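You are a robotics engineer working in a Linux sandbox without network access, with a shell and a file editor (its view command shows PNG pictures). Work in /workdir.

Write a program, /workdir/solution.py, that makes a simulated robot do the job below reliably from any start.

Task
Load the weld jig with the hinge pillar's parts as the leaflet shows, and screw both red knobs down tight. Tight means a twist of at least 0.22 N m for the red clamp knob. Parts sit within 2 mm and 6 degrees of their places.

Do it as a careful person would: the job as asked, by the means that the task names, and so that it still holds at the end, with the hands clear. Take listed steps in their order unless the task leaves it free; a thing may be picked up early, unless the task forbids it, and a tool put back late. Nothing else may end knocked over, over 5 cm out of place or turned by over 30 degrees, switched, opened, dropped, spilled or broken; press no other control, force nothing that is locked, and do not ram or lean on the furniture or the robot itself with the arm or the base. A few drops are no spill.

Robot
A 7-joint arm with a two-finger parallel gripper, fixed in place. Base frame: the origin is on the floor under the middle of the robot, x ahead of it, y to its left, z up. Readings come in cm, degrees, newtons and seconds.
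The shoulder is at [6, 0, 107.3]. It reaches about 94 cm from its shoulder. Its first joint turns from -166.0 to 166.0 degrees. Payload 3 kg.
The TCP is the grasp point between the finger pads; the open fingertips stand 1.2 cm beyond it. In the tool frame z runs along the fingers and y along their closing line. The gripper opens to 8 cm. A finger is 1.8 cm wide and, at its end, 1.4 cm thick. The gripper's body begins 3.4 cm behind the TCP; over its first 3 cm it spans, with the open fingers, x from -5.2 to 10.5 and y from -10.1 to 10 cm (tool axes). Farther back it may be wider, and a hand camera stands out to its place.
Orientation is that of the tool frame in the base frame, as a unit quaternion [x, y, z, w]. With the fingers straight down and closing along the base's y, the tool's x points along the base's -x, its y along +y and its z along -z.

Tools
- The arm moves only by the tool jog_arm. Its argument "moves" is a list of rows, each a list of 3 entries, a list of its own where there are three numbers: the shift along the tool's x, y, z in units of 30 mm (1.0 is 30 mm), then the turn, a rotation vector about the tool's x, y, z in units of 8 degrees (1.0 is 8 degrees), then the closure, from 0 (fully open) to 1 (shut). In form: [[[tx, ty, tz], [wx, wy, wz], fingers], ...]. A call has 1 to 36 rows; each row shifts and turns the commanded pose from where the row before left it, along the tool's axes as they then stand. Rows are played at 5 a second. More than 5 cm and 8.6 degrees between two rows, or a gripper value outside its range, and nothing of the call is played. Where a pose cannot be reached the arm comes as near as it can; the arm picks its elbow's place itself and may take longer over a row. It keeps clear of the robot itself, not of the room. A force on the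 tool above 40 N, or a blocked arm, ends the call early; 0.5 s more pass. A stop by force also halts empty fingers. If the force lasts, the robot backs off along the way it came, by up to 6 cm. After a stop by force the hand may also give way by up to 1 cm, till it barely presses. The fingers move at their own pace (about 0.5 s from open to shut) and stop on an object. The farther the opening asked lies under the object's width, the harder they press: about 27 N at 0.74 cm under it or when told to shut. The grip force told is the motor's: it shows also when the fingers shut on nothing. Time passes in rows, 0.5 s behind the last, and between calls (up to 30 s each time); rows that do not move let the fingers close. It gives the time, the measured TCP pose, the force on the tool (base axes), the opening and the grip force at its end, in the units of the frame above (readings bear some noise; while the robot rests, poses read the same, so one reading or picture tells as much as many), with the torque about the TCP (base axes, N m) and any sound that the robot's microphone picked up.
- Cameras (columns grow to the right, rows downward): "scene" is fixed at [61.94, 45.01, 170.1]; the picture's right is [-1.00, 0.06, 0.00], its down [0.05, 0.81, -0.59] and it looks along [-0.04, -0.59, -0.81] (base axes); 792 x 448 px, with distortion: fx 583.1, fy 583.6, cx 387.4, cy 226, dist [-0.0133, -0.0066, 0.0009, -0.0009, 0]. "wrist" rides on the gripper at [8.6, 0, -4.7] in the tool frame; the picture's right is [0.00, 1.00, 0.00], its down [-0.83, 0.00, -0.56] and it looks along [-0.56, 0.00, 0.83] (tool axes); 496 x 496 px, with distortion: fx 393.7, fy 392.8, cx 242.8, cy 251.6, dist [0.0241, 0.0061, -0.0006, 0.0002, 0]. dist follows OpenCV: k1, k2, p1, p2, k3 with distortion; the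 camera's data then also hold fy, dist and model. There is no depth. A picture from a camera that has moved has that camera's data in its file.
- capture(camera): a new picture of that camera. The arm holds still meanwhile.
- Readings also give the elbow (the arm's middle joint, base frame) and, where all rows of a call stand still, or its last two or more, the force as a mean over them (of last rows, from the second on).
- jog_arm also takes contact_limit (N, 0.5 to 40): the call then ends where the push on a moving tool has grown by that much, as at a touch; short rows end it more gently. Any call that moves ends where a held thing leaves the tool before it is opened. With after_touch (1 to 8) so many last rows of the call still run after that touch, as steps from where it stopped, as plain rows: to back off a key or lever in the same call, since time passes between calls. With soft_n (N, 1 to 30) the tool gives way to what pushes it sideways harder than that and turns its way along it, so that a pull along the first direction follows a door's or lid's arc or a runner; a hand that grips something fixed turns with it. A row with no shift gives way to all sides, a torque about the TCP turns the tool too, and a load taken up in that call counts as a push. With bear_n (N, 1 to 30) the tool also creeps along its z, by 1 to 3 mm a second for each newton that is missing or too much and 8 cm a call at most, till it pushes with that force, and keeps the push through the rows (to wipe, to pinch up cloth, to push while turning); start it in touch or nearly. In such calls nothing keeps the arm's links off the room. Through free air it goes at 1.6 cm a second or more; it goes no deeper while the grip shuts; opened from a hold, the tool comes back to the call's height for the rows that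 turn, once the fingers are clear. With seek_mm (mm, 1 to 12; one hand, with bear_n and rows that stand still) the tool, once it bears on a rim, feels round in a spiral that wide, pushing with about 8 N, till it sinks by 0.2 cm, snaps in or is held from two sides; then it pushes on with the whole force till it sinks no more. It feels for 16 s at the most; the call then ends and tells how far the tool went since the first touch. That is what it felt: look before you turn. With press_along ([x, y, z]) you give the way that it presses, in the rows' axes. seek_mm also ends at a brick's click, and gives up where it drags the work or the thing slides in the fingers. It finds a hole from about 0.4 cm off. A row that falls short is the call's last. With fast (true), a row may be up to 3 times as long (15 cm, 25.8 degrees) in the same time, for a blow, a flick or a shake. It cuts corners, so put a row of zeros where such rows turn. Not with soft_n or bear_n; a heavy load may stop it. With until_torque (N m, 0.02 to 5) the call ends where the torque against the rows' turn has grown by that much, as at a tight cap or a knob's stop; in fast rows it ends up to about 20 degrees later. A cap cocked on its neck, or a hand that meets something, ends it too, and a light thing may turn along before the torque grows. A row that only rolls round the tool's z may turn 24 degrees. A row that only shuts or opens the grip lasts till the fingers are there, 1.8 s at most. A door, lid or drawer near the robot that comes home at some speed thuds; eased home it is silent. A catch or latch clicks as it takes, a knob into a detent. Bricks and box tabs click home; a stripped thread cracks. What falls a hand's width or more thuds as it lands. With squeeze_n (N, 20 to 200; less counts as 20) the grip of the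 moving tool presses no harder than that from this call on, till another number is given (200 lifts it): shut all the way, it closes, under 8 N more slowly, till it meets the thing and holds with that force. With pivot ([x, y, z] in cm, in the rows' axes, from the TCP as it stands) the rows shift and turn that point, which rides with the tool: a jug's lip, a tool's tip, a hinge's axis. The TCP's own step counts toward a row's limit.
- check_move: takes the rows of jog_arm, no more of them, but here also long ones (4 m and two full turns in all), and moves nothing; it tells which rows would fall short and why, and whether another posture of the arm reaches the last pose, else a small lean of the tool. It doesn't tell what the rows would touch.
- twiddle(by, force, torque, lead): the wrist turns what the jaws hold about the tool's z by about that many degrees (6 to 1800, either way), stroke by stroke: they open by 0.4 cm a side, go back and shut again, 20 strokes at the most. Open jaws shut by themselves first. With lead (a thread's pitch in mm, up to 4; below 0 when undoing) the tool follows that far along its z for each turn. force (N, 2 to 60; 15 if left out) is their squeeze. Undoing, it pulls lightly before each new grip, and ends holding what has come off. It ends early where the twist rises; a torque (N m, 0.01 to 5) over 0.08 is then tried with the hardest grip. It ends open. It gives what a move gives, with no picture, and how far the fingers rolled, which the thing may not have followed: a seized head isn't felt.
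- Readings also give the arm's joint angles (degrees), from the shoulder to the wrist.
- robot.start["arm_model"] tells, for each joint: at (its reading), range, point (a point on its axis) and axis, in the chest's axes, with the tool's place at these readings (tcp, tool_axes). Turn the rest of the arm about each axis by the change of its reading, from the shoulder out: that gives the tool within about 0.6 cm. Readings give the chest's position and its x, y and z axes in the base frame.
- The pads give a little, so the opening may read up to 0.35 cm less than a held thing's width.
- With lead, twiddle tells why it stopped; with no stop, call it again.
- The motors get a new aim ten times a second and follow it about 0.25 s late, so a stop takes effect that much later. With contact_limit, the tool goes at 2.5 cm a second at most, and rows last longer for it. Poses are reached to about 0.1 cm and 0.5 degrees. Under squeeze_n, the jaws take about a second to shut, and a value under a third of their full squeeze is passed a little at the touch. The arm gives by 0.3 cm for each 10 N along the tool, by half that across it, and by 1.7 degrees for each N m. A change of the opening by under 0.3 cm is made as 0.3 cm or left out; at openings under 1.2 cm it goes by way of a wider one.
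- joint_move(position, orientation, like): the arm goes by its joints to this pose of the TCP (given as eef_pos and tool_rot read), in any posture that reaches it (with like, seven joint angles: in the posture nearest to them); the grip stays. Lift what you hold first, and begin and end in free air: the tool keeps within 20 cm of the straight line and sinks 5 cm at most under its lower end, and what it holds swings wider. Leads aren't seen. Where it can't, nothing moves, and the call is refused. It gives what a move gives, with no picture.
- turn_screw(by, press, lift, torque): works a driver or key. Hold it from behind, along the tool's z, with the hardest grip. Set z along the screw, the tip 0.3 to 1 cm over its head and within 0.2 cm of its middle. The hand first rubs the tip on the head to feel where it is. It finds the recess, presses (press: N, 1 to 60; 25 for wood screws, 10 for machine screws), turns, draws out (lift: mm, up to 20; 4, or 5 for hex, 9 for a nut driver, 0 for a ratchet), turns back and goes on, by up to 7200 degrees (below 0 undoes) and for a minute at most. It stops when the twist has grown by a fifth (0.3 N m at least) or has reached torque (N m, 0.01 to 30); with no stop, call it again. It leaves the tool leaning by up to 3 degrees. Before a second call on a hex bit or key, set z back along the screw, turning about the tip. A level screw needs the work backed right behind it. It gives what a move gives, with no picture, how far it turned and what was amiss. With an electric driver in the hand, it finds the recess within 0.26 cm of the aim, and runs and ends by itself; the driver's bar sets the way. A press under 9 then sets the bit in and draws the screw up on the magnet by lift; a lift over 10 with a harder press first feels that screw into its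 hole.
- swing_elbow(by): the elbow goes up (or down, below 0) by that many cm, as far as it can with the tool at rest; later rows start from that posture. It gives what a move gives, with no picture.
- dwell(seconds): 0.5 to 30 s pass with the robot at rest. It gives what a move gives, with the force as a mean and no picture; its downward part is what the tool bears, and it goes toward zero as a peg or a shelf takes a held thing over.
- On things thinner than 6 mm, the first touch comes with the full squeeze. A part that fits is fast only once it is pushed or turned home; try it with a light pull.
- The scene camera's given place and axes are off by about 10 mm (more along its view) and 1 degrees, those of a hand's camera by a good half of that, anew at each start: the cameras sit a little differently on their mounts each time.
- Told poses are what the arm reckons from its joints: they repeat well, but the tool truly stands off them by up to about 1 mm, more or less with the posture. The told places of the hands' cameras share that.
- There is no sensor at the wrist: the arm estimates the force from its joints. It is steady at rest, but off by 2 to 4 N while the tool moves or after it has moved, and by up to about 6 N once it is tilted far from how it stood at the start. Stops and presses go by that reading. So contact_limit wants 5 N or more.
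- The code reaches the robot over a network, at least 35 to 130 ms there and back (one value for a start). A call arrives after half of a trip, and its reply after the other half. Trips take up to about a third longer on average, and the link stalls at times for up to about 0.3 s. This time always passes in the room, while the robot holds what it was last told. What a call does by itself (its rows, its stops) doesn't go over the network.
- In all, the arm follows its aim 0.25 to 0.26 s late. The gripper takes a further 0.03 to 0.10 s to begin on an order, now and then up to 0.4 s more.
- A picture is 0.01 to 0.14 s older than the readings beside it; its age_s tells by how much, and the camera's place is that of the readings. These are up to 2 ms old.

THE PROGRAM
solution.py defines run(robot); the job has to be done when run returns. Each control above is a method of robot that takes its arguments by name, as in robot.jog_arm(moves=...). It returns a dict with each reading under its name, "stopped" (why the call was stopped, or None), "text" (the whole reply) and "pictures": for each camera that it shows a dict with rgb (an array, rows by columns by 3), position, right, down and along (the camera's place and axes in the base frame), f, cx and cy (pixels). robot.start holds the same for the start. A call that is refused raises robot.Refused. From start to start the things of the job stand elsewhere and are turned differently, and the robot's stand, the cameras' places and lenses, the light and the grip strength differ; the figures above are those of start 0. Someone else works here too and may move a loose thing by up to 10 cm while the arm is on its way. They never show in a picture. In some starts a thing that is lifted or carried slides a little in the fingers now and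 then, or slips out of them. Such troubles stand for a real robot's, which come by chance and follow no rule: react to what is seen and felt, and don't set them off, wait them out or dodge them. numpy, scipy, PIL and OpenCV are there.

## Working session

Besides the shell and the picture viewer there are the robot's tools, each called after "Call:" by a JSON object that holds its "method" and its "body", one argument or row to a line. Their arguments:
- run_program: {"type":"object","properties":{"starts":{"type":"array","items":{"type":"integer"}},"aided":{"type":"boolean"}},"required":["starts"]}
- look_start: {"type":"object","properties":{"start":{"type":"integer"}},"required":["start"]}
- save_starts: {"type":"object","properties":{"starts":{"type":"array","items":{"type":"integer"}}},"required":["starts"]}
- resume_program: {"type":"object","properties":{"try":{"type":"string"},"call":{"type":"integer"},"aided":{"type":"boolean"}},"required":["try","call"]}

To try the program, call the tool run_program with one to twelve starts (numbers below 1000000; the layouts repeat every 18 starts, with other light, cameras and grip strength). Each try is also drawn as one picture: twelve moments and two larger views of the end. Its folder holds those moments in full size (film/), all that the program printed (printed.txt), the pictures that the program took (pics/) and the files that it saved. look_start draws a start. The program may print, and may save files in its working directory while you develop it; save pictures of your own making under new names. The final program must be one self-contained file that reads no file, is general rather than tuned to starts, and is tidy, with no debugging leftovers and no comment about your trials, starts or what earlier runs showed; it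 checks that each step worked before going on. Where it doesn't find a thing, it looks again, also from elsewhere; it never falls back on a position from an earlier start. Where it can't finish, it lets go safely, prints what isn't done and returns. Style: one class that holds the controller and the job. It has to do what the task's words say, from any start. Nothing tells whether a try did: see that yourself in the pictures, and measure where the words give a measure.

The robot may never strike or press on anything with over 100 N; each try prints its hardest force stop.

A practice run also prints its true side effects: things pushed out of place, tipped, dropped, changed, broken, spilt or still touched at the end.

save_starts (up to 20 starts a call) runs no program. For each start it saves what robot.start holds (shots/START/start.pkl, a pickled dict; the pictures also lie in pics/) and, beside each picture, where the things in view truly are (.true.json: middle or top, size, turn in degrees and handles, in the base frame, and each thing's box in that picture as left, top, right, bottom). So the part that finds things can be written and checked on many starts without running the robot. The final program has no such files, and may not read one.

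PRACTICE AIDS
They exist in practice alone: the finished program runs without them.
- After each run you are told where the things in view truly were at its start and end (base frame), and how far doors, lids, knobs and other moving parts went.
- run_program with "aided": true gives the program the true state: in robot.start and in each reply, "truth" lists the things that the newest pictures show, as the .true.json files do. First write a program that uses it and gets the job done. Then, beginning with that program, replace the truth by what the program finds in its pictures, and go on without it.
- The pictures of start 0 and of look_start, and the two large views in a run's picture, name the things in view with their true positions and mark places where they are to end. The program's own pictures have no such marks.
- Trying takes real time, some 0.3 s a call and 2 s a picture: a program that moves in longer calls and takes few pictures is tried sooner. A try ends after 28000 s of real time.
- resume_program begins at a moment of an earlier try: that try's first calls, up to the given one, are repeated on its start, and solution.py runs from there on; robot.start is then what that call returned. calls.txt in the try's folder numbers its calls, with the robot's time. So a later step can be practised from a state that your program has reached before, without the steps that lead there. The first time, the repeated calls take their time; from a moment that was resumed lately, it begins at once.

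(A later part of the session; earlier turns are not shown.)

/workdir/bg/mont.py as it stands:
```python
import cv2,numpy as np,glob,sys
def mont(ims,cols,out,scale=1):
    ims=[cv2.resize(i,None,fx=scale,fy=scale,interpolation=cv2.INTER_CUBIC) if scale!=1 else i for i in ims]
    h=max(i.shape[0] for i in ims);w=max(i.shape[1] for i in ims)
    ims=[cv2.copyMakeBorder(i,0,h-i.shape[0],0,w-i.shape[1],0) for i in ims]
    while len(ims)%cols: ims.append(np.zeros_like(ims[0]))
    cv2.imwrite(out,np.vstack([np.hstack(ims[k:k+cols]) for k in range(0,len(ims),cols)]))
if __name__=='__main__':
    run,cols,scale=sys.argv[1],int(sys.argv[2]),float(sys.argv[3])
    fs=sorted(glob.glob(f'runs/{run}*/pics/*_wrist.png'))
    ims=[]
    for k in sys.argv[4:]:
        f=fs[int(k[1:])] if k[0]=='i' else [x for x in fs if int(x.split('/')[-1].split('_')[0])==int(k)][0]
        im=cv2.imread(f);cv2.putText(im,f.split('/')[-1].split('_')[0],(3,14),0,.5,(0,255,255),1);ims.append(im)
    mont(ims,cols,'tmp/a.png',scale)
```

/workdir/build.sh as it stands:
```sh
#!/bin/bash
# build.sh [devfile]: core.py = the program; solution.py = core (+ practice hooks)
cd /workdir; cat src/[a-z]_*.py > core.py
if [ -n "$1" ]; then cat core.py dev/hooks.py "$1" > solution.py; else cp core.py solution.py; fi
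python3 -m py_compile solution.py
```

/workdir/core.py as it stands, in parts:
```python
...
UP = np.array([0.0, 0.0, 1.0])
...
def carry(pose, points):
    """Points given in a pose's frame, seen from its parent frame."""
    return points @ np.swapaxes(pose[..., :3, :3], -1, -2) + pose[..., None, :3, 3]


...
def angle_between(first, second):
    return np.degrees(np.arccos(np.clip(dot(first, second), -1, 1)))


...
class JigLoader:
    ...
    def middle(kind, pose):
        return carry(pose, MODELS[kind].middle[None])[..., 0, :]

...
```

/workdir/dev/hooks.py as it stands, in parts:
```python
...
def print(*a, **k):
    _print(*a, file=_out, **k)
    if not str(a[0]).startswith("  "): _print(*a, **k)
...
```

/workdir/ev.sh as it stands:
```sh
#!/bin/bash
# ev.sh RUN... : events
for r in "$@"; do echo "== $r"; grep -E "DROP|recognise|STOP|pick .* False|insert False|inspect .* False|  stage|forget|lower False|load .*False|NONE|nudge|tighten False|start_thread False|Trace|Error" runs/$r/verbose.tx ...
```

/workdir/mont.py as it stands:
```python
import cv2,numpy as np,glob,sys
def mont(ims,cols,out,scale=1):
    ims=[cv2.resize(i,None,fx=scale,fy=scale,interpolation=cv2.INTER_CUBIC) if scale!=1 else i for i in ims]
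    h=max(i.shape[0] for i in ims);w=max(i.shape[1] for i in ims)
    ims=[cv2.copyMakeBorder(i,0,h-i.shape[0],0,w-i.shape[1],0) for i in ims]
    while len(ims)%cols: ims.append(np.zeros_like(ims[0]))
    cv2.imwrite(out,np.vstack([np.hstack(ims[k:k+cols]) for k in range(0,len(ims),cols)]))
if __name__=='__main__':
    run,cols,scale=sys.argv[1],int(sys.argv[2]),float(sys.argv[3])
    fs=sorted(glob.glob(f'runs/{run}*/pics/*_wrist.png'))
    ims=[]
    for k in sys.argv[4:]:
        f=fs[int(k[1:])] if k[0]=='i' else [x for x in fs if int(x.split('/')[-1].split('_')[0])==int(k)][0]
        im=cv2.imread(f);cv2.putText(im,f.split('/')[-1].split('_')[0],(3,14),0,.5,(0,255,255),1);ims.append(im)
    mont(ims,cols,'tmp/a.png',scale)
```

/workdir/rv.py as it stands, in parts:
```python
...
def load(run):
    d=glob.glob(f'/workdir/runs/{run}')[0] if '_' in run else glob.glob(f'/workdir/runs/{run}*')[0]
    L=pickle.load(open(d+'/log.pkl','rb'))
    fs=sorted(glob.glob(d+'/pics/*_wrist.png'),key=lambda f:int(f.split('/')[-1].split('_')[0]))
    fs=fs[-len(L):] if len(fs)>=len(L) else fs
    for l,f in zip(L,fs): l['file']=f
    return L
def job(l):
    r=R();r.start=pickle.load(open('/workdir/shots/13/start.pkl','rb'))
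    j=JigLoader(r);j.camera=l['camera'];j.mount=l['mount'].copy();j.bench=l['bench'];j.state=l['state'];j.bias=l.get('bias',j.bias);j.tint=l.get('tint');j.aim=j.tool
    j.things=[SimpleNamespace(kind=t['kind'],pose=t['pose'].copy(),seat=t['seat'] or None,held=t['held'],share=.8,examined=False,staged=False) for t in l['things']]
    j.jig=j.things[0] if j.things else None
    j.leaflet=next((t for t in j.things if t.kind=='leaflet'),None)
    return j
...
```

Call:
{"method": "run_program", "body": {
  "starts": [155,156,157,158,159,160],
  "aided": true
}}

```text
start 155: the program ran to its end; ended at 969 s after 419 calls; force stops 0; side effects: none; picture: runs/036_start155/film.png
truly, at the start (base frame, cm): long pillar channel middle [27.0, 69.7, 75.5], turned 45.0 degrees; black hinge plate middle [70.3, 1.8, 75.1], turned 67.0 degrees; brown bulkhead middle [12.6, 70.2, 75.3], turned 165.0 degrees; crush tube middle [53.0, 28.7, 76.1], turned 88.0 degrees; yellow clamp bridge middle [66.1, 39.2, 75.3], turned -156.0 degrees; black hinge plate middle [83.8, 22.5, 75.1], turned -113.0 degrees; brown bulkhead middle [17.1, 76.6, 75.3], turned 48.0 degrees; crush tube middle [47.1, 57.3, 76.1], turned 104.0 degrees; yellow clamp bridge middle [50.6, 52.0, 75.3], turned -66.0 degrees; round weld nut middle [8.0, 77.9, 74.6], turned 111.0 degrees; round weld nut middle [41.6, 55.5, 74.6], turned 117.0 degrees; round weld nut middle [38.0, 28.3, 74.6], turned 176.0 degrees; round weld nut middle [42.4, 25.1, 74.6], turned 157.0 degrees; short closing plate middle [63.6, 20.0, 75.3], turned 14.0 degrees; black saddle bracket middle [78.0, 14.1, 74.8], turned 167.0 degrees; red clamp knob middle [60.4, 33.7, 75.2], turned 41.0 degrees
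truly, at the end (base frame, cm): long pillar channel middle [40.7, 43.5, 77.7], turned 135.0 degrees; black hinge plate middle [32.9, 51.2, 77.5], turned 135.0 degrees; yellow clamp bridge middle [44.7, 39.3, 80.6], turned 135.0 degrees; black hinge plate middle [48.3, 35.8, 77.5], turned -45.0 degrees; crush tube middle [36.6, 47.6, 78.4], turned 149.0 degrees; yellow clamp bridge middle [36.5, 47.6, 80.6], turned -45.0 degrees; round weld nut middle [32.0, 49.8, 77.3], turned 50.0 degrees; round weld nut middle [34.2, 52.1, 77.3], turned 132.0 degrees; short closing plate middle [40.7, 43.5, 80.4], turned 135.0 degrees; black saddle bracket middle [40.7, 43.5, 80.1], turned -45.0 degrees; red clamp knob middle [44.8, 39.4, 83.1], turned 50.0 degrees; red clamp knob middle [36.5, 47.6, 83.1], turned 141.0 degrees; leaflet middle [63.1, 64.0, 87.3], turned -43.0 degrees
The jig is loaded and both knobs are tight.
end 419 calls 103 pics 74 s cpu

start 156: the program ran to its end; ended at 1055 s after 431 calls; force stops 0; side effects: none; picture: runs/036_start156/film.png
truly, at the start (base frame, cm): long pillar channel middle [14.9, 62.7, 75.5], turned 38.0 degrees; black hinge plate middle [61.0, -3.7, 75.1], turned -3.0 degrees; brown bulkhead middle [-1.3, 65.2, 75.3], turned 28.0 degrees; crush tube middle [15.7, 49.0, 76.1], turned 148.0 degrees; yellow clamp bridge middle [32.8, 25.9, 75.3], turned -112.0 degrees; black hinge plate middle [67.4, 8.4, 75.1], turned 75.0 degrees; brown bulkhead middle [11.3, 76.7, 75.3], turned 86.0 degrees; crush tube middle [16.2, 38.1, 76.1], turned -4.0 degrees; yellow clamp bridge middle [54.3, 39.9, 75.3], turned -155.0 degrees; round weld nut middle [36.5, 57.4, 74.6], turned -103.0 degrees; round weld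 nut middle [-2.1, 53.7, 74.6], turned 101.0 degrees; round weld nut middle [33.7, 16.2, 74.6], turned -116.0 degrees; round weld nut middle [19.6, 41.2, 74.6], turned 12.0 degrees; short closing plate middle [52.7, 13.0, 75.3], turned 36.0 degrees; black saddle bracket middle [67.8, 23.4, 74.8], turned 171.0 degrees; red clamp knob middle [62.7, 35.5, 75.2], turned -93.0 degrees
truly, at the end (base frame, cm): long pillar channel middle [37.1, 40.0, 77.7], turned 135.0 degrees; black hinge plate middle [44.8, 32.3, 77.5], turned -45.0 degrees; yellow clamp bridge middle [41.2, 35.9, 80.6], turned -45.0 degrees; black hinge plate middle [29.4, 47.6, 77.5], turned 136.0 degrees; yellow clamp bridge middle [33.0, 44.1, 80.6], turned 135.0 degrees; round weld nut middle [43.5, 31.3, 77.3], turned -103.0 degrees; round weld nut middle [28.5, 46.3, 77.3], turned 26.0 degrees; round weld nut middle [45.7, 33.6, 77.3], turned 138.0 degrees; round weld nut middle [30.7, 48.6, 77.3], turned 13.0 degrees; short closing plate middle [37.1, 40.0, 80.4], turned 135.0 degrees; black saddle bracket middle [37.2, 40.0, 80.1], turned -45.0 degrees; red clamp knob middle [33.0, 44.1, 83.1], turned -86.0 degrees; red clamp knob middle [41.2, 35.9, 83.1], turned -22.0 degrees; leaflet middle [54.4, 65.8, 87.3], turned -46.0 degrees
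The jig is loaded and both knobs are tight.
end 431 calls 110 pics 104 s cpu

start 157: the program ran to its end; ended at 1123 s after 472 calls; force stops 0; side effects: none; picture: runs/036_start157/film.png
truly, at the start (base frame, cm): long pillar channel middle [50.1, 38.3, 75.5], turned 1.0 degrees; black hinge plate middle [38.9, -19.0, 75.1], turned -13.0 degrees; brown bulkhead middle [52.8, 53.5, 75.3], turned 72.0 degrees; crush tube middle [66.4, -17.0, 76.1], turned -21.0 degrees; yellow clamp bridge middle [68.3, 18.5, 75.3], turned 62.0 degrees; black hinge plate middle [56.1, -45.6, 75.1], turned 170.0 degrees; brown bulkhead middle [40.4, 48.5, 75.3], turned -45.0 degrees; crush tube middle [45.8, 16.1, 76.1], turned -150.0 degrees; yellow clamp bridge middle [67.7, -0.8, 75.3], turned 141.0 degrees; round weld nut middle [42.6, 9.4, 74.6], turned 32.0 degrees; round weld nut middle [47.4, 29.7, 74.6], turned 179.0 degrees; round weld nut middle [38.7, -5.8, 74.6], turned 140.0 degrees; round weld nut middle [52.6, -13.5, 74.6], turned 95.0 degrees; short closing plate middle [53.7, -25.3, 75.3], turned 21.0 degrees; black saddle bracket middle [44.2, -44.5, 74.8], turned 90.0 degrees; red clamp knob middle [40.7, -29.5, 75.2], turned 15.0 degrees
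truly, at the end (base frame, cm): long pillar channel middle [54.5, 7.0, 77.7], turned 90.0 degrees; black hinge plate middle [54.6, 17.8, 77.5], turned 90.0 degrees; crush tube middle [54.5, 1.2, 78.4], turned 57.0 degrees; yellow clamp bridge middle [54.5, 12.8, 80.6], turned 90.0 degrees; black hinge plate middle [54.5, -3.9, 77.5], turned -89.0 degrees; yellow clamp bridge middle [54.5, 1.2, 80.6], turned 90.0 degrees; round weld nut middle [52.9, -3.6, 77.3], turned 62.0 degrees; round weld nut middle [52.9, 17.6, 77.3], turned 120.0 degrees; round weld nut middle [56.1, 17.6, 77.3], turned 170.0 degrees; round weld nut middle [56.1, -3.6, 77.3], turned 80.0 degrees; short closing plate middle [54.5, 7.0, 80.4], turned 90.0 degrees; black saddle bracket middle [54.5, 6.9, 80.1], turned -90.0 degrees; red clamp knob middle [54.5, 1.2, 83.1], turned 33.0 degrees; red clamp knob middle [54.5, 12.8, 83.1], turned 26.0 degrees; leaflet middle [86.9, 8.8, 87.3], turned -85.0 degrees
The jig is loaded and both knobs are tight.
end 472 calls 121 pics 136 s cpu

start 158: the program ran to its end; ended at 1240 s after 506 calls; force stops 0; side effects: none; picture: runs/036_start158/film.png
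truly, at the start (base frame, cm): long pillar channel middle [22.6, 78.1, 75.5], turned 29.0 degrees; black hinge plate middle [47.9, 25.3, 75.1], turned -16.0 degrees; brown bulkhead middle [3.1, 80.5, 75.3], turned 140.0 degrees; crush tube middle [40.1, 36.1, 76.1], turned 79.0 degrees; yellow clamp bridge middle [54.2, 59.0, 75.3], turned 150.0 degrees; black hinge plate middle [74.9, 43.1, 75.1], turned -131.0 degrees; brown bulkhead middle [3.3, 68.2, 75.3], turned -89.0 degrees; crush tube middle [59.1, 13.6, 76.1], turned 0.0 degrees; yellow clamp bridge middle [27.2, 42.3, 75.3], turned 43.0 degrees; round weld nut middle [17.8, 55.6, 74.6], turned -106.0 degrees; round weld nut middle [37.1, 73.0, 74.6], turned 52.0 degrees; round weld nut middle [31.8, 34.4, 74.6], turned -23.0 degrees; round weld nut middle [21.4, 49.9, 74.6], turned 48.0 degrees; short closing plate middle [62.2, 34.4, 75.3], turned -135.0 degrees; black saddle bracket middle [66.9, 10.1, 74.8], turned 35.0 degrees; red clamp knob middle [75.7, 27.7, 75.2], turned 86.0 degrees
truly, at the end (base frame, cm): long pillar channel middle [40.7, 50.5, 77.7], turned 135.0 degrees; yellow clamp bridge middle [44.8, 46.4, 80.6], turned 135.0 degrees; black hinge plate middle [33.0, 58.3, 77.5], turned 135.0 degrees; yellow clamp bridge middle [36.5, 54.7, 80.6], turned -45.0 degrees; round weld nut middle [32.0, 56.9, 77.3], turned -152.0 degrees; round weld nut middle [34.3, 59.2, 77.3], turned 33.0 degrees; short closing plate middle [40.7, 50.5, 80.4], turned -45.0 degrees; black saddle bracket middle [40.7, 50.5, 80.1], turned 135.0 degrees; red clamp knob middle [44.8, 46.5, 83.1], turned 87.0 degrees; red clamp knob middle [36.6, 54.7, 83.1], turned -79.0 degrees; leaflet middle [65.0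, 73.5, 87.3], turned -43.0 degrees
The jig is loaded and both knobs are tight.
end 506 calls 127 pics 137 s cpu

start 159: the program ran to its end; ended at 1137 s after 487 calls; force stops 0; side effects: none; picture: runs/036_start159/film.png
truly, at the start (base frame, cm): long pillar channel middle [14.2, 55.1, 75.5], turned 22.0 degrees; black hinge plate middle [62.9, -6.1, 75.1], turned 49.0 degrees; brown bulkhead middle [0.4, 60.3, 75.3], turned -46.0 degrees; crush tube middle [67.0, 13.4, 76.1], turned -80.0 degrees; yellow clamp bridge middle [39.8, 54.1, 75.3], turned -130.0 degrees; black hinge plate middle [58.7, 33.9, 75.1], turned -67.0 degrees; brown bulkhead middle [3.2, 80.0, 75.3], turned 34.0 degrees; crush tube middle [31.0, 19.0, 76.1], turned -134.0 degrees; yellow clamp bridge middle [80.7, 23.1, 75.3], turned 106.0 degrees; round weld nut middle [35.6, 28.1, 74.6], turned 63.0 degrees; round weld nut middle [23.4, 36.4, 74.6], turned -34.0 degrees; round weld nut middle [39.9, 21.4, 74.6], turned 86.0 degrees; round weld nut middle [48.2, 44.2, 74.6], turned 179.0 degrees; short closing plate middle [47.5, 8.9, 75.3], turned 135.0 degrees; black saddle bracket middle [65.8, 25.7, 74.8], turned 143.0 degrees; red clamp knob middle [51.8, 20.6, 75.2], turned 164.0 degrees
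truly, at the end (base frame, cm): long pillar channel middle [37.2, 39.9, 77.7], turned 135.0 degrees; black hinge plate middle [29.5, 47.6, 77.5], turned 135.0 degrees; crush tube middle [41.2, 35.8, 78.4], turned 10.0 degrees; yellow clamp bridge middle [33.0, 44.1, 80.6], turned 135.0 degrees; black hinge plate middle [44.8, 32.3, 77.5], turned -45.0 degrees; yellow clamp bridge middle [41.3, 35.8, 80.6], turned 135.0 degrees; round weld nut middle [45.7, 33.6, 77.3], turned 48.0 degrees; round weld nut middle [28.5, 46.3, 77.3], turned -78.0 degrees; round weld nut middle [30.8, 48.6, 77.3], turned 116.0 degrees; round weld nut middle [43.5, 31.3, 77.3], turned -159.0 degrees; short closing plate middle [37.2, 39.9, 80.4], turned -45.0 degrees; black saddle bracket middle [37.1, 39.9, 80.1], turned -45.0 degrees; red clamp knob middle [33.0, 44.1, 83.1], turned 179.0 degrees; red clamp knob middle [41.2, 35.9, 83.1], turned -76.0 degrees; leaflet middle [60.7, 63.5, 87.3], turned -34.0 degrees
The jig is loaded and both knobs are tight.
end 487 calls 118 pics 122 s cpu

start 160: the program ran to its end; ended at 958 s after 401 calls; force stops 0; side effects: none; picture: runs/036_start160/film.png
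truly, at the start (base frame, cm): long pillar channel middle [16.6, 60.5, 75.5], turned 46.0 degrees; black hinge plate middle [64.1, -3.6, 75.1], turned -106.0 degrees; brown bulkhead middle [-4.2, 71.7, 75.3], turned 101.0 degrees; crush tube middle [59.9, 29.3, 76.1], turned 156.0 degrees; yellow clamp bridge middle [41.8, 59.6, 75.3], turned 67.0 degrees; black hinge plate middle [70.0, 9.8, 75.1], turned -166.0 degrees; brown bulkhead middle [22.1, 81.1, 75.3], turned 128.0 degrees; crush tube middle [43.9, 50.2, 76.1], turned -150.0 degrees; yellow clamp bridge middle [66.9, 26.2, 75.3], turned 86.0 degrees; round weld nut middle [37.5, 24.1, 74.6], turned -161.0 degrees; round weld nut middle [28.2, 33.6, 74.6], turned -53.0 degrees; round weld nut middle [24.0, 35.2, 74.6], turned 141.0 degrees; round weld nut middle [16.8, 39.3, 74.6], turned 22.0 degrees; short closing plate middle [48.5, 15.5, 75.3], turned -154.0 degrees; black saddle bracket middle [52.6, 43.4, 74.8], turned 176.0 degrees; red clamp knob middle [77.8, 30.7, 75.2], turned 148.0 degrees
truly, at the end (base frame, cm): long pillar channel middle [37.1, 39.9, 77.7], turned 135.0 degrees; black hinge plate middle [44.8, 32.3, 77.5], turned -45.0 degrees; yellow clamp bridge middle [33.0, 44.0, 80.6], turned -45.0 degrees; black hinge plate middle [29.5, 47.6, 77.5], turned 135.0 degrees; crush tube middle [33.1, 44.0, 78.4], turned -98.0 degrees; yellow clamp bridge middle [41.2, 35.8, 80.6], turned 135.0 degrees; round weld nut middle [30.8, 48.5, 77.3], turned -38.0 degrees; round weld nut middle [28.5, 46.3, 77.3], turned 96.0 degrees; short closing plate middle [37.1, 39.9, 80.4], turned -45.0 degrees; black saddle bracket middle [37.1, 39.9, 80.1], turned -45.0 degrees; red clamp knob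 middle [33.0, 44.1, 83.1], turned 160.0 degrees; red clamp knob middle [41.2, 35.9, 83.1], turned 141.0 degrees; leaflet middle [58.8, 65.2, 87.3], turned -50.0 degrees
The jig is loaded and both knobs are tight.
end 401 calls 98 pics 60 s cpu
```

```bash
cd /workdir; ./ev.sh 036_start15{5,6,7,8,9} 036_start160 2>&1 | grep -v "^ forget" | cut -c1-130 | head -90
```

```text
== 036_start155
 pick hinge plate False #60
 rec hinge plate #67 0.36 J [50.4 -8.6 1.1] tilt 0 side 127 te [-0.13 -0. 0.01] yaw 0.1 tilt 0
 start_thread False #397 knob
== 036_start156
 pick hinge plate False #60
 rec hinge plate #67 0.36 J [43.8 -1. 1.1] tilt 0 side 59 te [ 0.05 0.01 -0.02] yaw -0.5 tilt 0
 pick hinge plate False #91
 rec hinge plate #98 0.40 J [ 47.8 -14.1 1.1] tilt 0 side -149 te [ 0.1 0.04 -0.02] yaw 0.2 tilt 0
 pick bulkhead False #202
 rec bulkhead #209 0.41 J [-44.2 7.8 1.3] tilt 0 side -130 te [ 0.03 -0.03 -0.02] yaw 0.2 tilt 0
== 036_start157
 pick hinge plate False #63
 rec hinge plate #70 0.39 J [ 26. -15.5 1.1] tilt 0 side -67 te [-0.11 -0.12 -0.05] yaw -0.2 tilt 0
 pick hinge plate False #93
 rec hinge plate #100 0.32 J [52.5 1.7 1.1] tilt 0 side -30 te [-0.1 -0.1 -0.05] yaw 0.5 tilt 0
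 pick nut False #150
 rec nut #157 -0.12 J [ 5.5 -14.6 0.9] tilt 106 side 0 te [ 0.07 1.36 -0.38] yaw -25.2 tilt 0
 rec nut #166 0.69 J [ 4.1 -14.4 0.6] tilt 0 side -84 te [-0.08 -0.09 -0.08] yaw 11.3 tilt 0
 pick tube False #271
 rec tube #278 0.28 J [-9.1 -8.7 2.1] tilt 0 side -134 te [-0.14 -0.05 -0.05] yaw -49.5 tilt 0
 pick tube False #301
 rec tube #308 0.28 J [24. 12. 2.1] tilt 0 side -65 te [-0.11 -0.04 -0.05] yaw -24.0 tilt 0
== 036_start158
 pick bulkhead False #189
 rec bulkhead #196 0.09 J [-30.6 -16. 1.3] tilt 90 side 0 te [ 2.15 -0.42 -0.02] yaw 0.2 tilt 0
 rec bulkhead #202 0.60 J [-28.8 -14.7 1.3] tilt 0 side 4 te [-0.01 -0.02 0.03] yaw -0.5 tilt 0
 STOP #355 row 8: the held thing left the tool
 insert False #355
 rec bridge #365 0.06 J [ -5.5 -20.5 1.3] tilt 0 side -157 te [-1.25 2.35 0.03] yaw -0.5 tilt 180
 rec bridge #371 0.62 J [ -8. -19.6 1.3] tilt 180 side 168 te [-0.06 -0.06 0.03] yaw -0.4 tilt 180
 stage bridge #390
 rec bridge #397 0.41 J [-33.9 -9.8 5. ] tilt 90 side 90 te [-0.04 -0.06 0.03] yaw -0.1 tilt 90
 stage bridge #417
 rec bridge #425 0.38 J [33.8 -7.8 1.3] tilt 0 side 4 te [-0.06 -0.08 0.03] yaw -0.1 tilt 0
== 036_start159
 insert False #48
 rec channel #61 0.58 J [-26.8 -5.6 1.5] tilt 0 side -148 te [0.04 0.11 0.03] yaw 0.6 tilt 0
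 STOP #212 row 23: the held thing left the tool
 insert False #212
 rec bulkhead #222 0.42 J [ -8.5 -12.9 1.3] tilt 0 side -8 te [0.1 0.05 0.01] yaw 0.7 tilt 0
 STOP #376 row 6: the held thing left the tool
 pick bridge False #379
 rec bridge #386 0.42 J [42.7 18.9 1.3] tilt 0 side 80 te [0.04 0.03 0.01] yaw 0.1 tilt 0
 STOP #416 row 8: the held thing left the tool
 insert False #416
 rec knob #426 0.57 J [46.8 -0.5 1.2] tilt 0 side -57 te [-17.89 14.31 0.01] yaw 42.8 tilt 0
== 036_start160
```

```bash
cd /workdir && cat > t_drops.py <<'EOF'
from rv import *
import re,os
runs=sorted(d for d in os.listdir('runs') if d[:3] in('019','020','022','026','028','029','030','031','036') or d[:3]>'036')
for run in runs:
    try: txt=open(f'runs/{run}/verbose.txt').read(); L=load(run)
    except Exception as e: continue
    j=job(L[-1]); J=inv(j.jig.pose)
    for m in re.finditer(r'STOP #(\d+) stopped in row (\d+): the held thing left[^\n]*\n\s*#\1 jog_arm \{.moves.: (\d+)([^\n]*?) p\[([^\]]+)\]',txt):
        n=int(m[1]); p=np.array(m[5].split(','),float)
        recs=[l for l in L if l['n']>n and l.get('rec') and l['rec']['pose'] is not None and l['rec'].get('ev',1)][:3]
        if not recs: continue
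        r=recs[0]
        if len(recs)>1 and recs[1]['n']<r['n']+11: r=recs[1]
        k=r['rec']['kind']; q=j.middle(k,r['rec']['pose'])
        a,b=carry(J,np.array([p,q]))
        if 'contact' in m[4] and norm((a-b)[:2])<2: continue
        print(f"{run[9:]:4}{k:13} row {m[2]:>2}/{m[3]:2} tool {a.round()} found {b.round()} d {norm((a-b)[:2]):.1f} tilt {angle_between(UP,r['rec']['pose'][:3,2]):.0f}")
EOF
python3 t_drops.py
```

```text
109 hinge plate   row  6/36 tool [50. -9.  5.] found [ 49. -10.   1.] d 0.9 tilt 0
109 bulkhead      row 30/36 tool [  3. -10.   9.] found [  2. -13.   1.] d 3.0 tilt 90
109 bulkhead      row  6/21 tool [-32.  -2.   5.] found [-33.  -3.   1.] d 1.6 tilt 0
128 bulkhead      row 18/32 tool [-16. -11.   8.] found [-23. -11.   1.] d 7.2 tilt 90
137 bulkhead      row  1/36 tool [-39.  -3.   5.] found [-38.  -1.   1.] d 1.9 tilt 0
137 bulkhead      row 26/36 tool [-10. -11.   7.] found [-11. -13.   1.] d 2.1 tilt 0
139 bulkhead      row 13/36 tool [-25. -12.   5.] found [-28. -14.   1.] d 4.0 tilt 0
149 bridge        row  6/6  tool [-11.  12.   5.] found [-7. 12.  1.] d 3.5 tilt 0
151 bulkhead      row  7/36 tool [-42. -16.   5.] found [-44. -17.   1.] d 2.0 tilt 0
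152 nut           row 14/23 tool [ 10. -11.   7.] found [ 19. -11.   1.] d 8.3 tilt 0
158 bridge        row  8/19 tool [ -6. -10.   9.] found [ -8. -20.   1.] d 9.4 tilt 180
159 bulkhead      row 23/36 tool [ -2. -11.   5.] found [ -8. -13.   1.] d 7.1 tilt 0
159 knob          row  8/30 tool [44. -1.  5.] found [47. -1.  1.] d 2.8 tilt 0
```

```bash
cd /workdir && ./build.sh && cp solution.py final_v1.py && tail -22 solution.py && grep -n "print\|open(\|truth\|_Spy" solution.py
```

```text
        for kind in SEATS:
            self.search(kind)
        for step, kind in enumerate(SEATS):
            if not self.load(kind):
                return "not fitted: " + ", ".join(list(SEATS)[step:])
        return None

    def run(self):
        """Does the job, lets go, lifts the hand clear and reports."""
        try:
            undone = self.work()
        except self.robot.Refused as refusal:
            undone = f"the robot refused a move ({refusal})"
        self.aim = self.tool
        if self.held:
            self.put_back()
        self.rise(max(0, self.bench + 22 - self.aim[2, 3]), 2)
        print(f"Not done: {undone}." if undone else "The jig is loaded and both knobs are tight.")


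def run(robot):
    JigLoader(robot).run()
102:    and patches of print or small detail (x0, x1, y0, y1, z), the same after each of so many folds of a turn about z.
1652:        print(f"Not done: {undone}." if undone else "The jig is loaded and both knobs are tight.")
```

Call:
{"method": "run_program", "body": {
  "starts": [161,162,163,164,165,166]
}}

```text
start 161: the program ran to its end; ended at 1342 s after 544 calls; force stops 0; side effects: none; picture: runs/037_start161/film.png
truly, at the start (base frame, cm): long pillar channel middle [15.9, 60.8, 75.5], turned 49.0 degrees; black hinge plate middle [68.3, -1.1, 75.1], turned 6.0 degrees; brown bulkhead middle [-4.0, 68.9, 75.3], turned -165.0 degrees; crush tube middle [50.9, 2.3, 76.1], turned -57.0 degrees; yellow clamp bridge middle [40.7, 52.6, 75.3], turned -134.0 degrees; black hinge plate middle [78.8, 38.9, 75.1], turned 95.0 degrees; brown bulkhead middle [10.1, 77.7, 75.3], turned 20.0 degrees; crush tube middle [37.5, 23.2, 76.1], turned -63.0 degrees; yellow clamp bridge middle [56.3, 37.4, 75.3], turned 68.0 degrees; round weld nut middle [16.8, 46.4, 74.6], turned 36.0 degrees; round weld nut middle [27.7, 33.0, 74.6], turned -136.0 degrees; round weld nut middle [38.0, 14.6, 74.6], turned -96.0 degrees; round weld nut middle [32.3, 29.3, 74.6], turned -149.0 degrees; short closing plate middle [55.3, 18.5, 75.3], turned -123.0 degrees; black saddle bracket middle [77.1, 17.8, 74.8], turned 47.0 degrees; red clamp knob middle [76.0, 28.1, 75.2], turned -169.0 degrees
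truly, at the end (base frame, cm): long pillar channel middle [37.1, 39.9, 77.7], turned 135.0 degrees; black hinge plate middle [44.8, 32.2, 77.5], turned -45.0 degrees; crush tube middle [41.2, 35.8, 78.4], turned 48.0 degrees; yellow clamp bridge middle [33.0, 44.0, 80.6], turned 135.0 degrees; black hinge plate middle [29.4, 47.6, 77.5], turned 135.0 degrees; yellow clamp bridge middle [41.2, 35.8, 80.6], turned 135.0 degrees; round weld nut middle [43.5, 31.3, 77.3], turned 51.0 degrees; round weld nut middle [28.5, 46.3, 77.3], turned 166.0 degrees; round weld nut middle [30.7, 48.6, 77.3], turned -67.0 degrees; round weld nut middle [45.7, 33.6, 77.3], turned -164.0 degrees; short closing plate middle [37.1, 39.9, 80.4], turned -45.0 degrees; black saddle bracket middle [37.2, 39.9, 80.1], turned 135.0 degrees; red clamp knob middle [33.0, 44.1, 83.1], turned -161.0 degrees; red clamp knob middle [41.2, 35.9, 83.1], turned 41.0 degrees; leaflet middle [58.8, 63.3, 87.3], turned -57.0 degrees
The jig is loaded and both knobs are tight.

start 162: the program ran to its end; ended at 1077 s after 443 calls; force stops 0; side effects: none; picture: runs/037_start162/film.png
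truly, at the start (base frame, cm): long pillar channel middle [77.4, -5.3, 75.5], turned -45.0 degrees; black hinge plate middle [28.2, -42.1, 75.1], turned -29.0 degrees; brown bulkhead middle [91.8, 7.3, 75.3], turned -161.0 degrees; crush tube middle [42.7, -15.2, 76.1], turned 147.0 degrees; yellow clamp bridge middle [72.6, -28.9, 75.3], turned -64.0 degrees; black hinge plate middle [22.5, -60.0, 75.1], turned -51.0 degrees; brown bulkhead middle [83.9, 4.7, 75.3], turned -140.0 degrees; crush tube middle [36.6, -30.7, 76.1], turned -134.0 degrees; yellow clamp bridge middle [37.8, -50.5, 75.3], turned -161.0 degrees; round weld nut middle [39.2, -22.3, 74.6], turned 42.0 degrees; round weld nut middle [55.4, -4.8, 74.6], turned -27.0 degrees; round weld nut middle [54.8, -11.8, 74.6], turned -133.0 degrees; round weld nut middle [64.7, -5.3, 74.6], turned -152.0 degrees; short closing plate middle [15.0, -48.6, 75.3], turned 51.0 degrees; black saddle bracket middle [31.4, -54.6, 74.8], turned -131.0 degrees; red clamp knob middle [27.1, -31.4, 75.2], turned -173.0 degrees
truly, at the end (base frame, cm): long pillar channel middle [57.7, -26.6, 77.7], turned 45.0 degrees; black hinge plate middle [65.3, -18.9, 77.5], turned 45.0 degrees; crush tube middle [61.8, -22.4, 78.4], turned -169.0 degrees; yellow clamp bridge middle [61.7, -22.4, 80.6], turned -135.0 degrees; black hinge plate middle [50.0, -34.2, 77.5], turned -135.0 degrees; yellow clamp bridge middle [53.5, -30.6, 80.6], turned -135.0 degrees; round weld nut middle [51.3, -35.2, 77.3], turned 12.0 degrees; round weld nut middle [66.3, -20.2, 77.3], turned -57.0 degrees; round weld nut middle [49.0, -32.9, 77.3], turned -134.0 degrees; round weld nut middle [64.0, -17.9, 77.3], turned 119.0 degrees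; short closing plate middle [57.6, -26.5, 80.4], turned -135.0 degrees; black saddle bracket middle [57.6, -26.5, 80.1], turned 45.0 degrees; red clamp knob middle [53.5, -30.6, 83.1], turned -174.0 degrees; red clamp knob middle [61.7, -22.4, 83.1], turned -49.0 degrees; leaflet middle [78.3, -49.1, 87.3], turned -134.0 degrees
The jig is loaded and both knobs are tight.

start 163: the program ran to its end; ended at 999 s after 410 calls; force stops 0; side effects: none; picture: runs/037_start163/film.png
truly, at the start (base frame, cm): long pillar channel middle [23.7, 52.8, 75.5], turned -121.0 degrees; black hinge plate middle [72.1, -11.2, 75.1], turned -90.0 degrees; brown bulkhead middle [1.3, 63.3, 75.3], turned 172.0 degrees; crush tube middle [47.9, 47.5, 76.1], turned 18.0 degrees; yellow clamp bridge middle [58.6, 40.9, 75.3], turned 10.0 degrees; black hinge plate middle [74.7, 1.2, 75.1], turned -32.0 degrees; brown bulkhead middle [13.7, 63.8, 75.3], turned -75.0 degrees; crush tube middle [36.3, 19.5, 76.1], turned -179.0 degrees; yellow clamp bridge middle [67.7, 31.5, 75.3], turned -155.0 degrees; round weld nut middle [47.1, 8.5, 74.6], turned 83.0 degrees; round weld nut middle [31.9, 23.0, 74.6], turned 70.0 degrees; round weld nut middle [21.9, 33.1, 74.6], turned 15.0 degrees; round weld nut middle [58.6, -3.4, 74.6], turned 3.0 degrees; short closing plate middle [62.9, 10.5, 75.3], turned 61.0 degrees; black saddle bracket middle [82.6, 7.7, 74.8], turned 173.0 degrees; red clamp knob middle [82.1, 26.8, 75.2], turned 37.0 degrees
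truly, at the end (base frame, cm): long pillar channel middle [44.2, 32.9, 77.7], turned -45.0 degrees; black hinge plate middle [36.5, 40.6, 77.5], turned 135.0 degrees; yellow clamp bridge middle [48.3, 28.8, 80.6], turned -45.0 degrees; black hinge plate middle [51.8, 25.2, 77.5], turned -45.0 degrees; crush tube middle [48.2, 28.8, 78.4], turned 127.0 degrees; yellow clamp bridge middle [40.1, 37.0, 80.6], turned -45.0 degrees; round weld nut middle [50.5, 24.2, 77.3], turned 143.0 degrees; round weld nut middle [35.6, 39.3, 77.3], turned -64.0 degrees; round weld nut middle [37.8, 41.5, 77.3], turned 0.0 degrees; round weld nut middle [52.8, 26.5, 77.3], turned 33.0 degrees; short closing plate middle [44.2, 32.9, 80.4], turned 135.0 degrees; black saddle bracket middle [44.2, 32.9, 80.1], turned -45.0 degrees; red clamp knob middle [48.3, 28.8, 83.1], turned 79.0 degrees; red clamp knob middle [40.1, 37.0, 83.1], turned -76.0 degrees; leaflet middle [67.6, 56.7, 87.3], turned -49.0 degrees
The jig is loaded and both knobs are tight.

start 164: the program ran to its end; ended at 1023 s after 430 calls; force stops 0; side effects: none; picture: runs/037_start164/film.png
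truly, at the start (base frame, cm): long pillar channel middle [17.3, 75.8, 75.5], turned 41.0 degrees; black hinge plate middle [65.0, 8.0, 75.1], turned 13.0 degrees; brown bulkhead middle [-8.1, 74.6, 75.3], turned -136.0 degrees; crush tube middle [48.3, 57.5, 76.1], turned -43.0 degrees; yellow clamp bridge middle [40.7, 61.6, 75.3], turned 159.0 degrees; black hinge plate middle [35.8, 25.4, 75.1], turned -63.0 degrees; brown bulkhead middle [2.9, 80.5, 75.3], turned 85.0 degrees; crush tube middle [9.7, 51.6, 76.1], turned -33.0 degrees; yellow clamp bridge middle [58.8, 41.5, 75.3], turned -162.0 degrees; round weld nut middle [21.9, 66.8, 74.6], turned -77.0 degrees; round weld nut middle [16.1, 52.5, 74.6], turned -95.0 degrees; round weld nut middle [19.0, 40.1, 74.6], turned 23.0 degrees; round weld nut middle [21.8, 44.6, 74.6], turned 76.0 degrees; short closing plate middle [52.1, 21.4, 75.3], turned 42.0 degrees; black saddle bracket middle [66.6, 31.7, 74.8], turned -24.0 degrees; red clamp knob middle [71.4, 23.7, 75.2], turned 92.0 degrees
truly, at the end (base frame, cm): long pillar channel middle [33.6, 50.6, 77.7], turned 135.0 degrees; black hinge plate middle [41.3, 42.8, 77.5], turned -45.0 degrees; crush tube middle [37.7, 46.4, 78.4], turned 8.0 degrees; yellow clamp bridge middle [37.7, 46.5, 80.6], turned 135.0 degrees; black hinge plate middle [25.9, 58.3, 77.5], turned 135.0 degrees; yellow clamp bridge middle [29.5, 54.7, 80.6], turned 135.0 degrees; round weld nut middle [24.9, 56.9, 77.3], turned -166.0 degrees; round weld nut middle [27.2, 59.2, 77.3], turned -95.0 degrees; round weld nut middle [42.2, 44.2, 77.3], turned -22.0 degrees; round weld nut middle [39.9, 41.9, 77.3], turned 76.0 degrees; short closing plate middle [33.6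, 50.5, 80.4], turned 135.0 degrees; black saddle bracket middle [33.7, 50.5, 80.1], turned 134.0 degrees; red clamp knob middle [37.7, 46.5, 83.1], turned 109.0 degrees; red clamp knob middle [29.5, 54.7, 83.1], turned -105.0 degrees; leaflet middle [55.5, 71.2, 87.3], turned -44.0 degrees
The jig is loaded and both knobs are tight.

start 165: the program ran to its end; ended at 1010 s after 444 calls; force stops 0; side effects: none; picture: runs/037_start165/film.png
truly, at the start (base frame, cm): long pillar channel middle [26.7, 59.2, 75.5], turned 51.0 degrees; black hinge plate middle [79.2, -3.9, 75.1], turned 6.0 degrees; brown bulkhead middle [19.6, 70.9, 75.3], turned 0.0 degrees; crush tube middle [50.0, 17.0, 76.1], turned 164.0 degrees; yellow clamp bridge middle [58.0, 54.9, 75.3], turned -110.0 degrees; black hinge plate middle [76.5, 28.8, 75.1], turned -30.0 degrees; brown bulkhead middle [10.4, 63.7, 75.3], turned -121.0 degrees; crush tube middle [40.8, 31.4, 76.1], turned 0.0 degrees; yellow clamp bridge middle [86.9, 31.9, 75.3], turned -133.0 degrees; round weld nut middle [37.8, 75.2, 74.6], turned 109.0 degrees; round weld nut middle [69.6, 40.8, 74.6], turned -146.0 degrees; round weld nut middle [41.8, 60.3, 74.6], turned 172.0 degrees; round weld nut middle [66.1, 43.0, 74.6], turned -129.0 degrees; short closing plate middle [69.4, 15.8, 75.3], turned 55.0 degrees; black saddle bracket middle [82.4, 8.3, 74.8], turned -116.0 degrees; red clamp knob middle [57.0, 8.7, 75.2], turned -163.0 degrees
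truly, at the end (base frame, cm): long pillar channel middle [51.3, 39.9, 77.7], turned 135.0 degrees; black hinge plate middle [59.0, 32.2, 77.5], turned -45.0 degrees; crush tube middle [47.1, 44.1, 78.4], turned -114.0 degrees; yellow clamp bridge middle [47.2, 44.1, 80.6], turned -45.0 degrees; black hinge plate middle [43.6, 47.7, 77.5], turned 135.0 degrees; yellow clamp bridge middle [55.4, 35.8, 80.6], turned 135.0 degrees; round weld nut middle [42.7, 46.3, 77.3], turned 93.0 degrees; round weld nut middle [57.7, 31.3, 77.3], turned -162.0 degrees; round weld nut middle [44.9, 48.5, 77.3], turned 172.0 degrees; short closing plate middle [51.3, 39.9, 80.4], turned 135.0 degrees; black saddle bracket middle [51.3, 39.9, 80.1], turned -45.0 degrees; red clamp knob middle [55.4, 35.9, 83.1], turned -173.0 degrees; red clamp knob middle [47.2, 44.1, 83.1], turned 149.0 degrees; leaflet middle [73.7, 63.3, 87.3], turned -52.0 degrees
The jig is loaded and both knobs are tight.

start 166: the program ran to its end; ended at 1380 s after 611 calls; force stops 0; side effects: none; picture: runs/037_start166/film.png
truly, at the start (base frame, cm): long pillar channel middle [61.1, 50.0, 75.5], turned 6.0 degrees; black hinge plate middle [55.7, -29.4, 75.1], turned -74.0 degrees; brown bulkhead middle [48.2, 68.6, 75.3], turned -28.0 degrees; crush tube middle [66.6, 37.3, 76.1], turned 4.0 degrees; yellow clamp bridge middle [66.0, 26.0, 75.3], turned 0.0 degrees; black hinge plate middle [44.3, -27.5, 75.1], turned -147.0 degrees; brown bulkhead middle [57.9, 65.9, 75.3], turned 131.0 degrees; crush tube middle [46.3, 26.9, 76.1], turned -129.0 degrees; yellow clamp bridge middle [58.7, -16.7, 75.3], turned 173.0 degrees; round weld nut middle [38.1, 2.4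, 74.6], turned -35.0 degrees; round weld nut middle [65.4, 16.6, 74.6], turned 76.0 degrees; round weld nut middle [41.8, 27.4, 74.6], turned -97.0 degrees; round weld nut middle [52.5, 39.8, 74.6], turned 111.0 degrees; short closing plate middle [39.7, -10.0, 75.3], turned -78.0 degrees; black saddle bracket middle [67.9, -20.7, 74.8], turned 12.0 degrees; red clamp knob middle [75.1, -18.2, 75.2], turned 42.0 degrees
truly, at the end (base frame, cm): long pillar channel middle [54.5, 17.0, 77.7], turned 90.0 degrees; black hinge plate middle [54.5, 27.8, 77.5], turned 90.0 degrees; crush tube middle [54.5, 11.2, 78.4], turned 34.0 degrees; yellow clamp bridge middle [54.5, 22.8, 80.6], turned -90.0 degrees; black hinge plate middle [54.5, 6.2, 77.5], turned -90.0 degrees; yellow clamp bridge middle [54.5, 11.2, 80.6], turned -90.0 degrees; round weld nut middle [56.1, 27.6, 77.3], turned -125.0 degrees; round weld nut middle [52.9, 6.4, 77.3], turned 76.0 degrees; round weld nut middle [56.1, 6.4, 77.3], turned -142.0 degrees; round weld nut middle [52.9, 27.6, 77.3], turned 45.0 degrees; short closing plate middle [54.5, 17.0, 80.4], turned -90.0 degrees; black saddle bracket middle [54.6, 17.0, 80.1], turned 91.0 degrees; red clamp knob middle [54.5, 22.8, 83.1], turned -30.0 degrees; red clamp knob middle [54.5, 11.2, 83.1], turned 42.0 degrees; leaflet middle [80.0, 9.7, 87.3], turned -95.0 degrees
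The jig is loaded and both knobs are tight.
```

```bash
cd /workdir; cmp solution.py final_v1.py && echo same; wc solution.py; ls runs | tail -20; ls runs/037_start161
```

```text
same
 1656 11446 94654 solution.py
031_start151
031_start152
031_start153
031_start154
032_start150
033_start150
034_start150
035_start126
036_start155
036_start156
036_start157
036_start158
036_start159
036_start160
037_start161
037_start162
037_start163
037_start164
037_start165
037_start166
calls.txt
film
film.png
pics
printed.txt
solution.py
```

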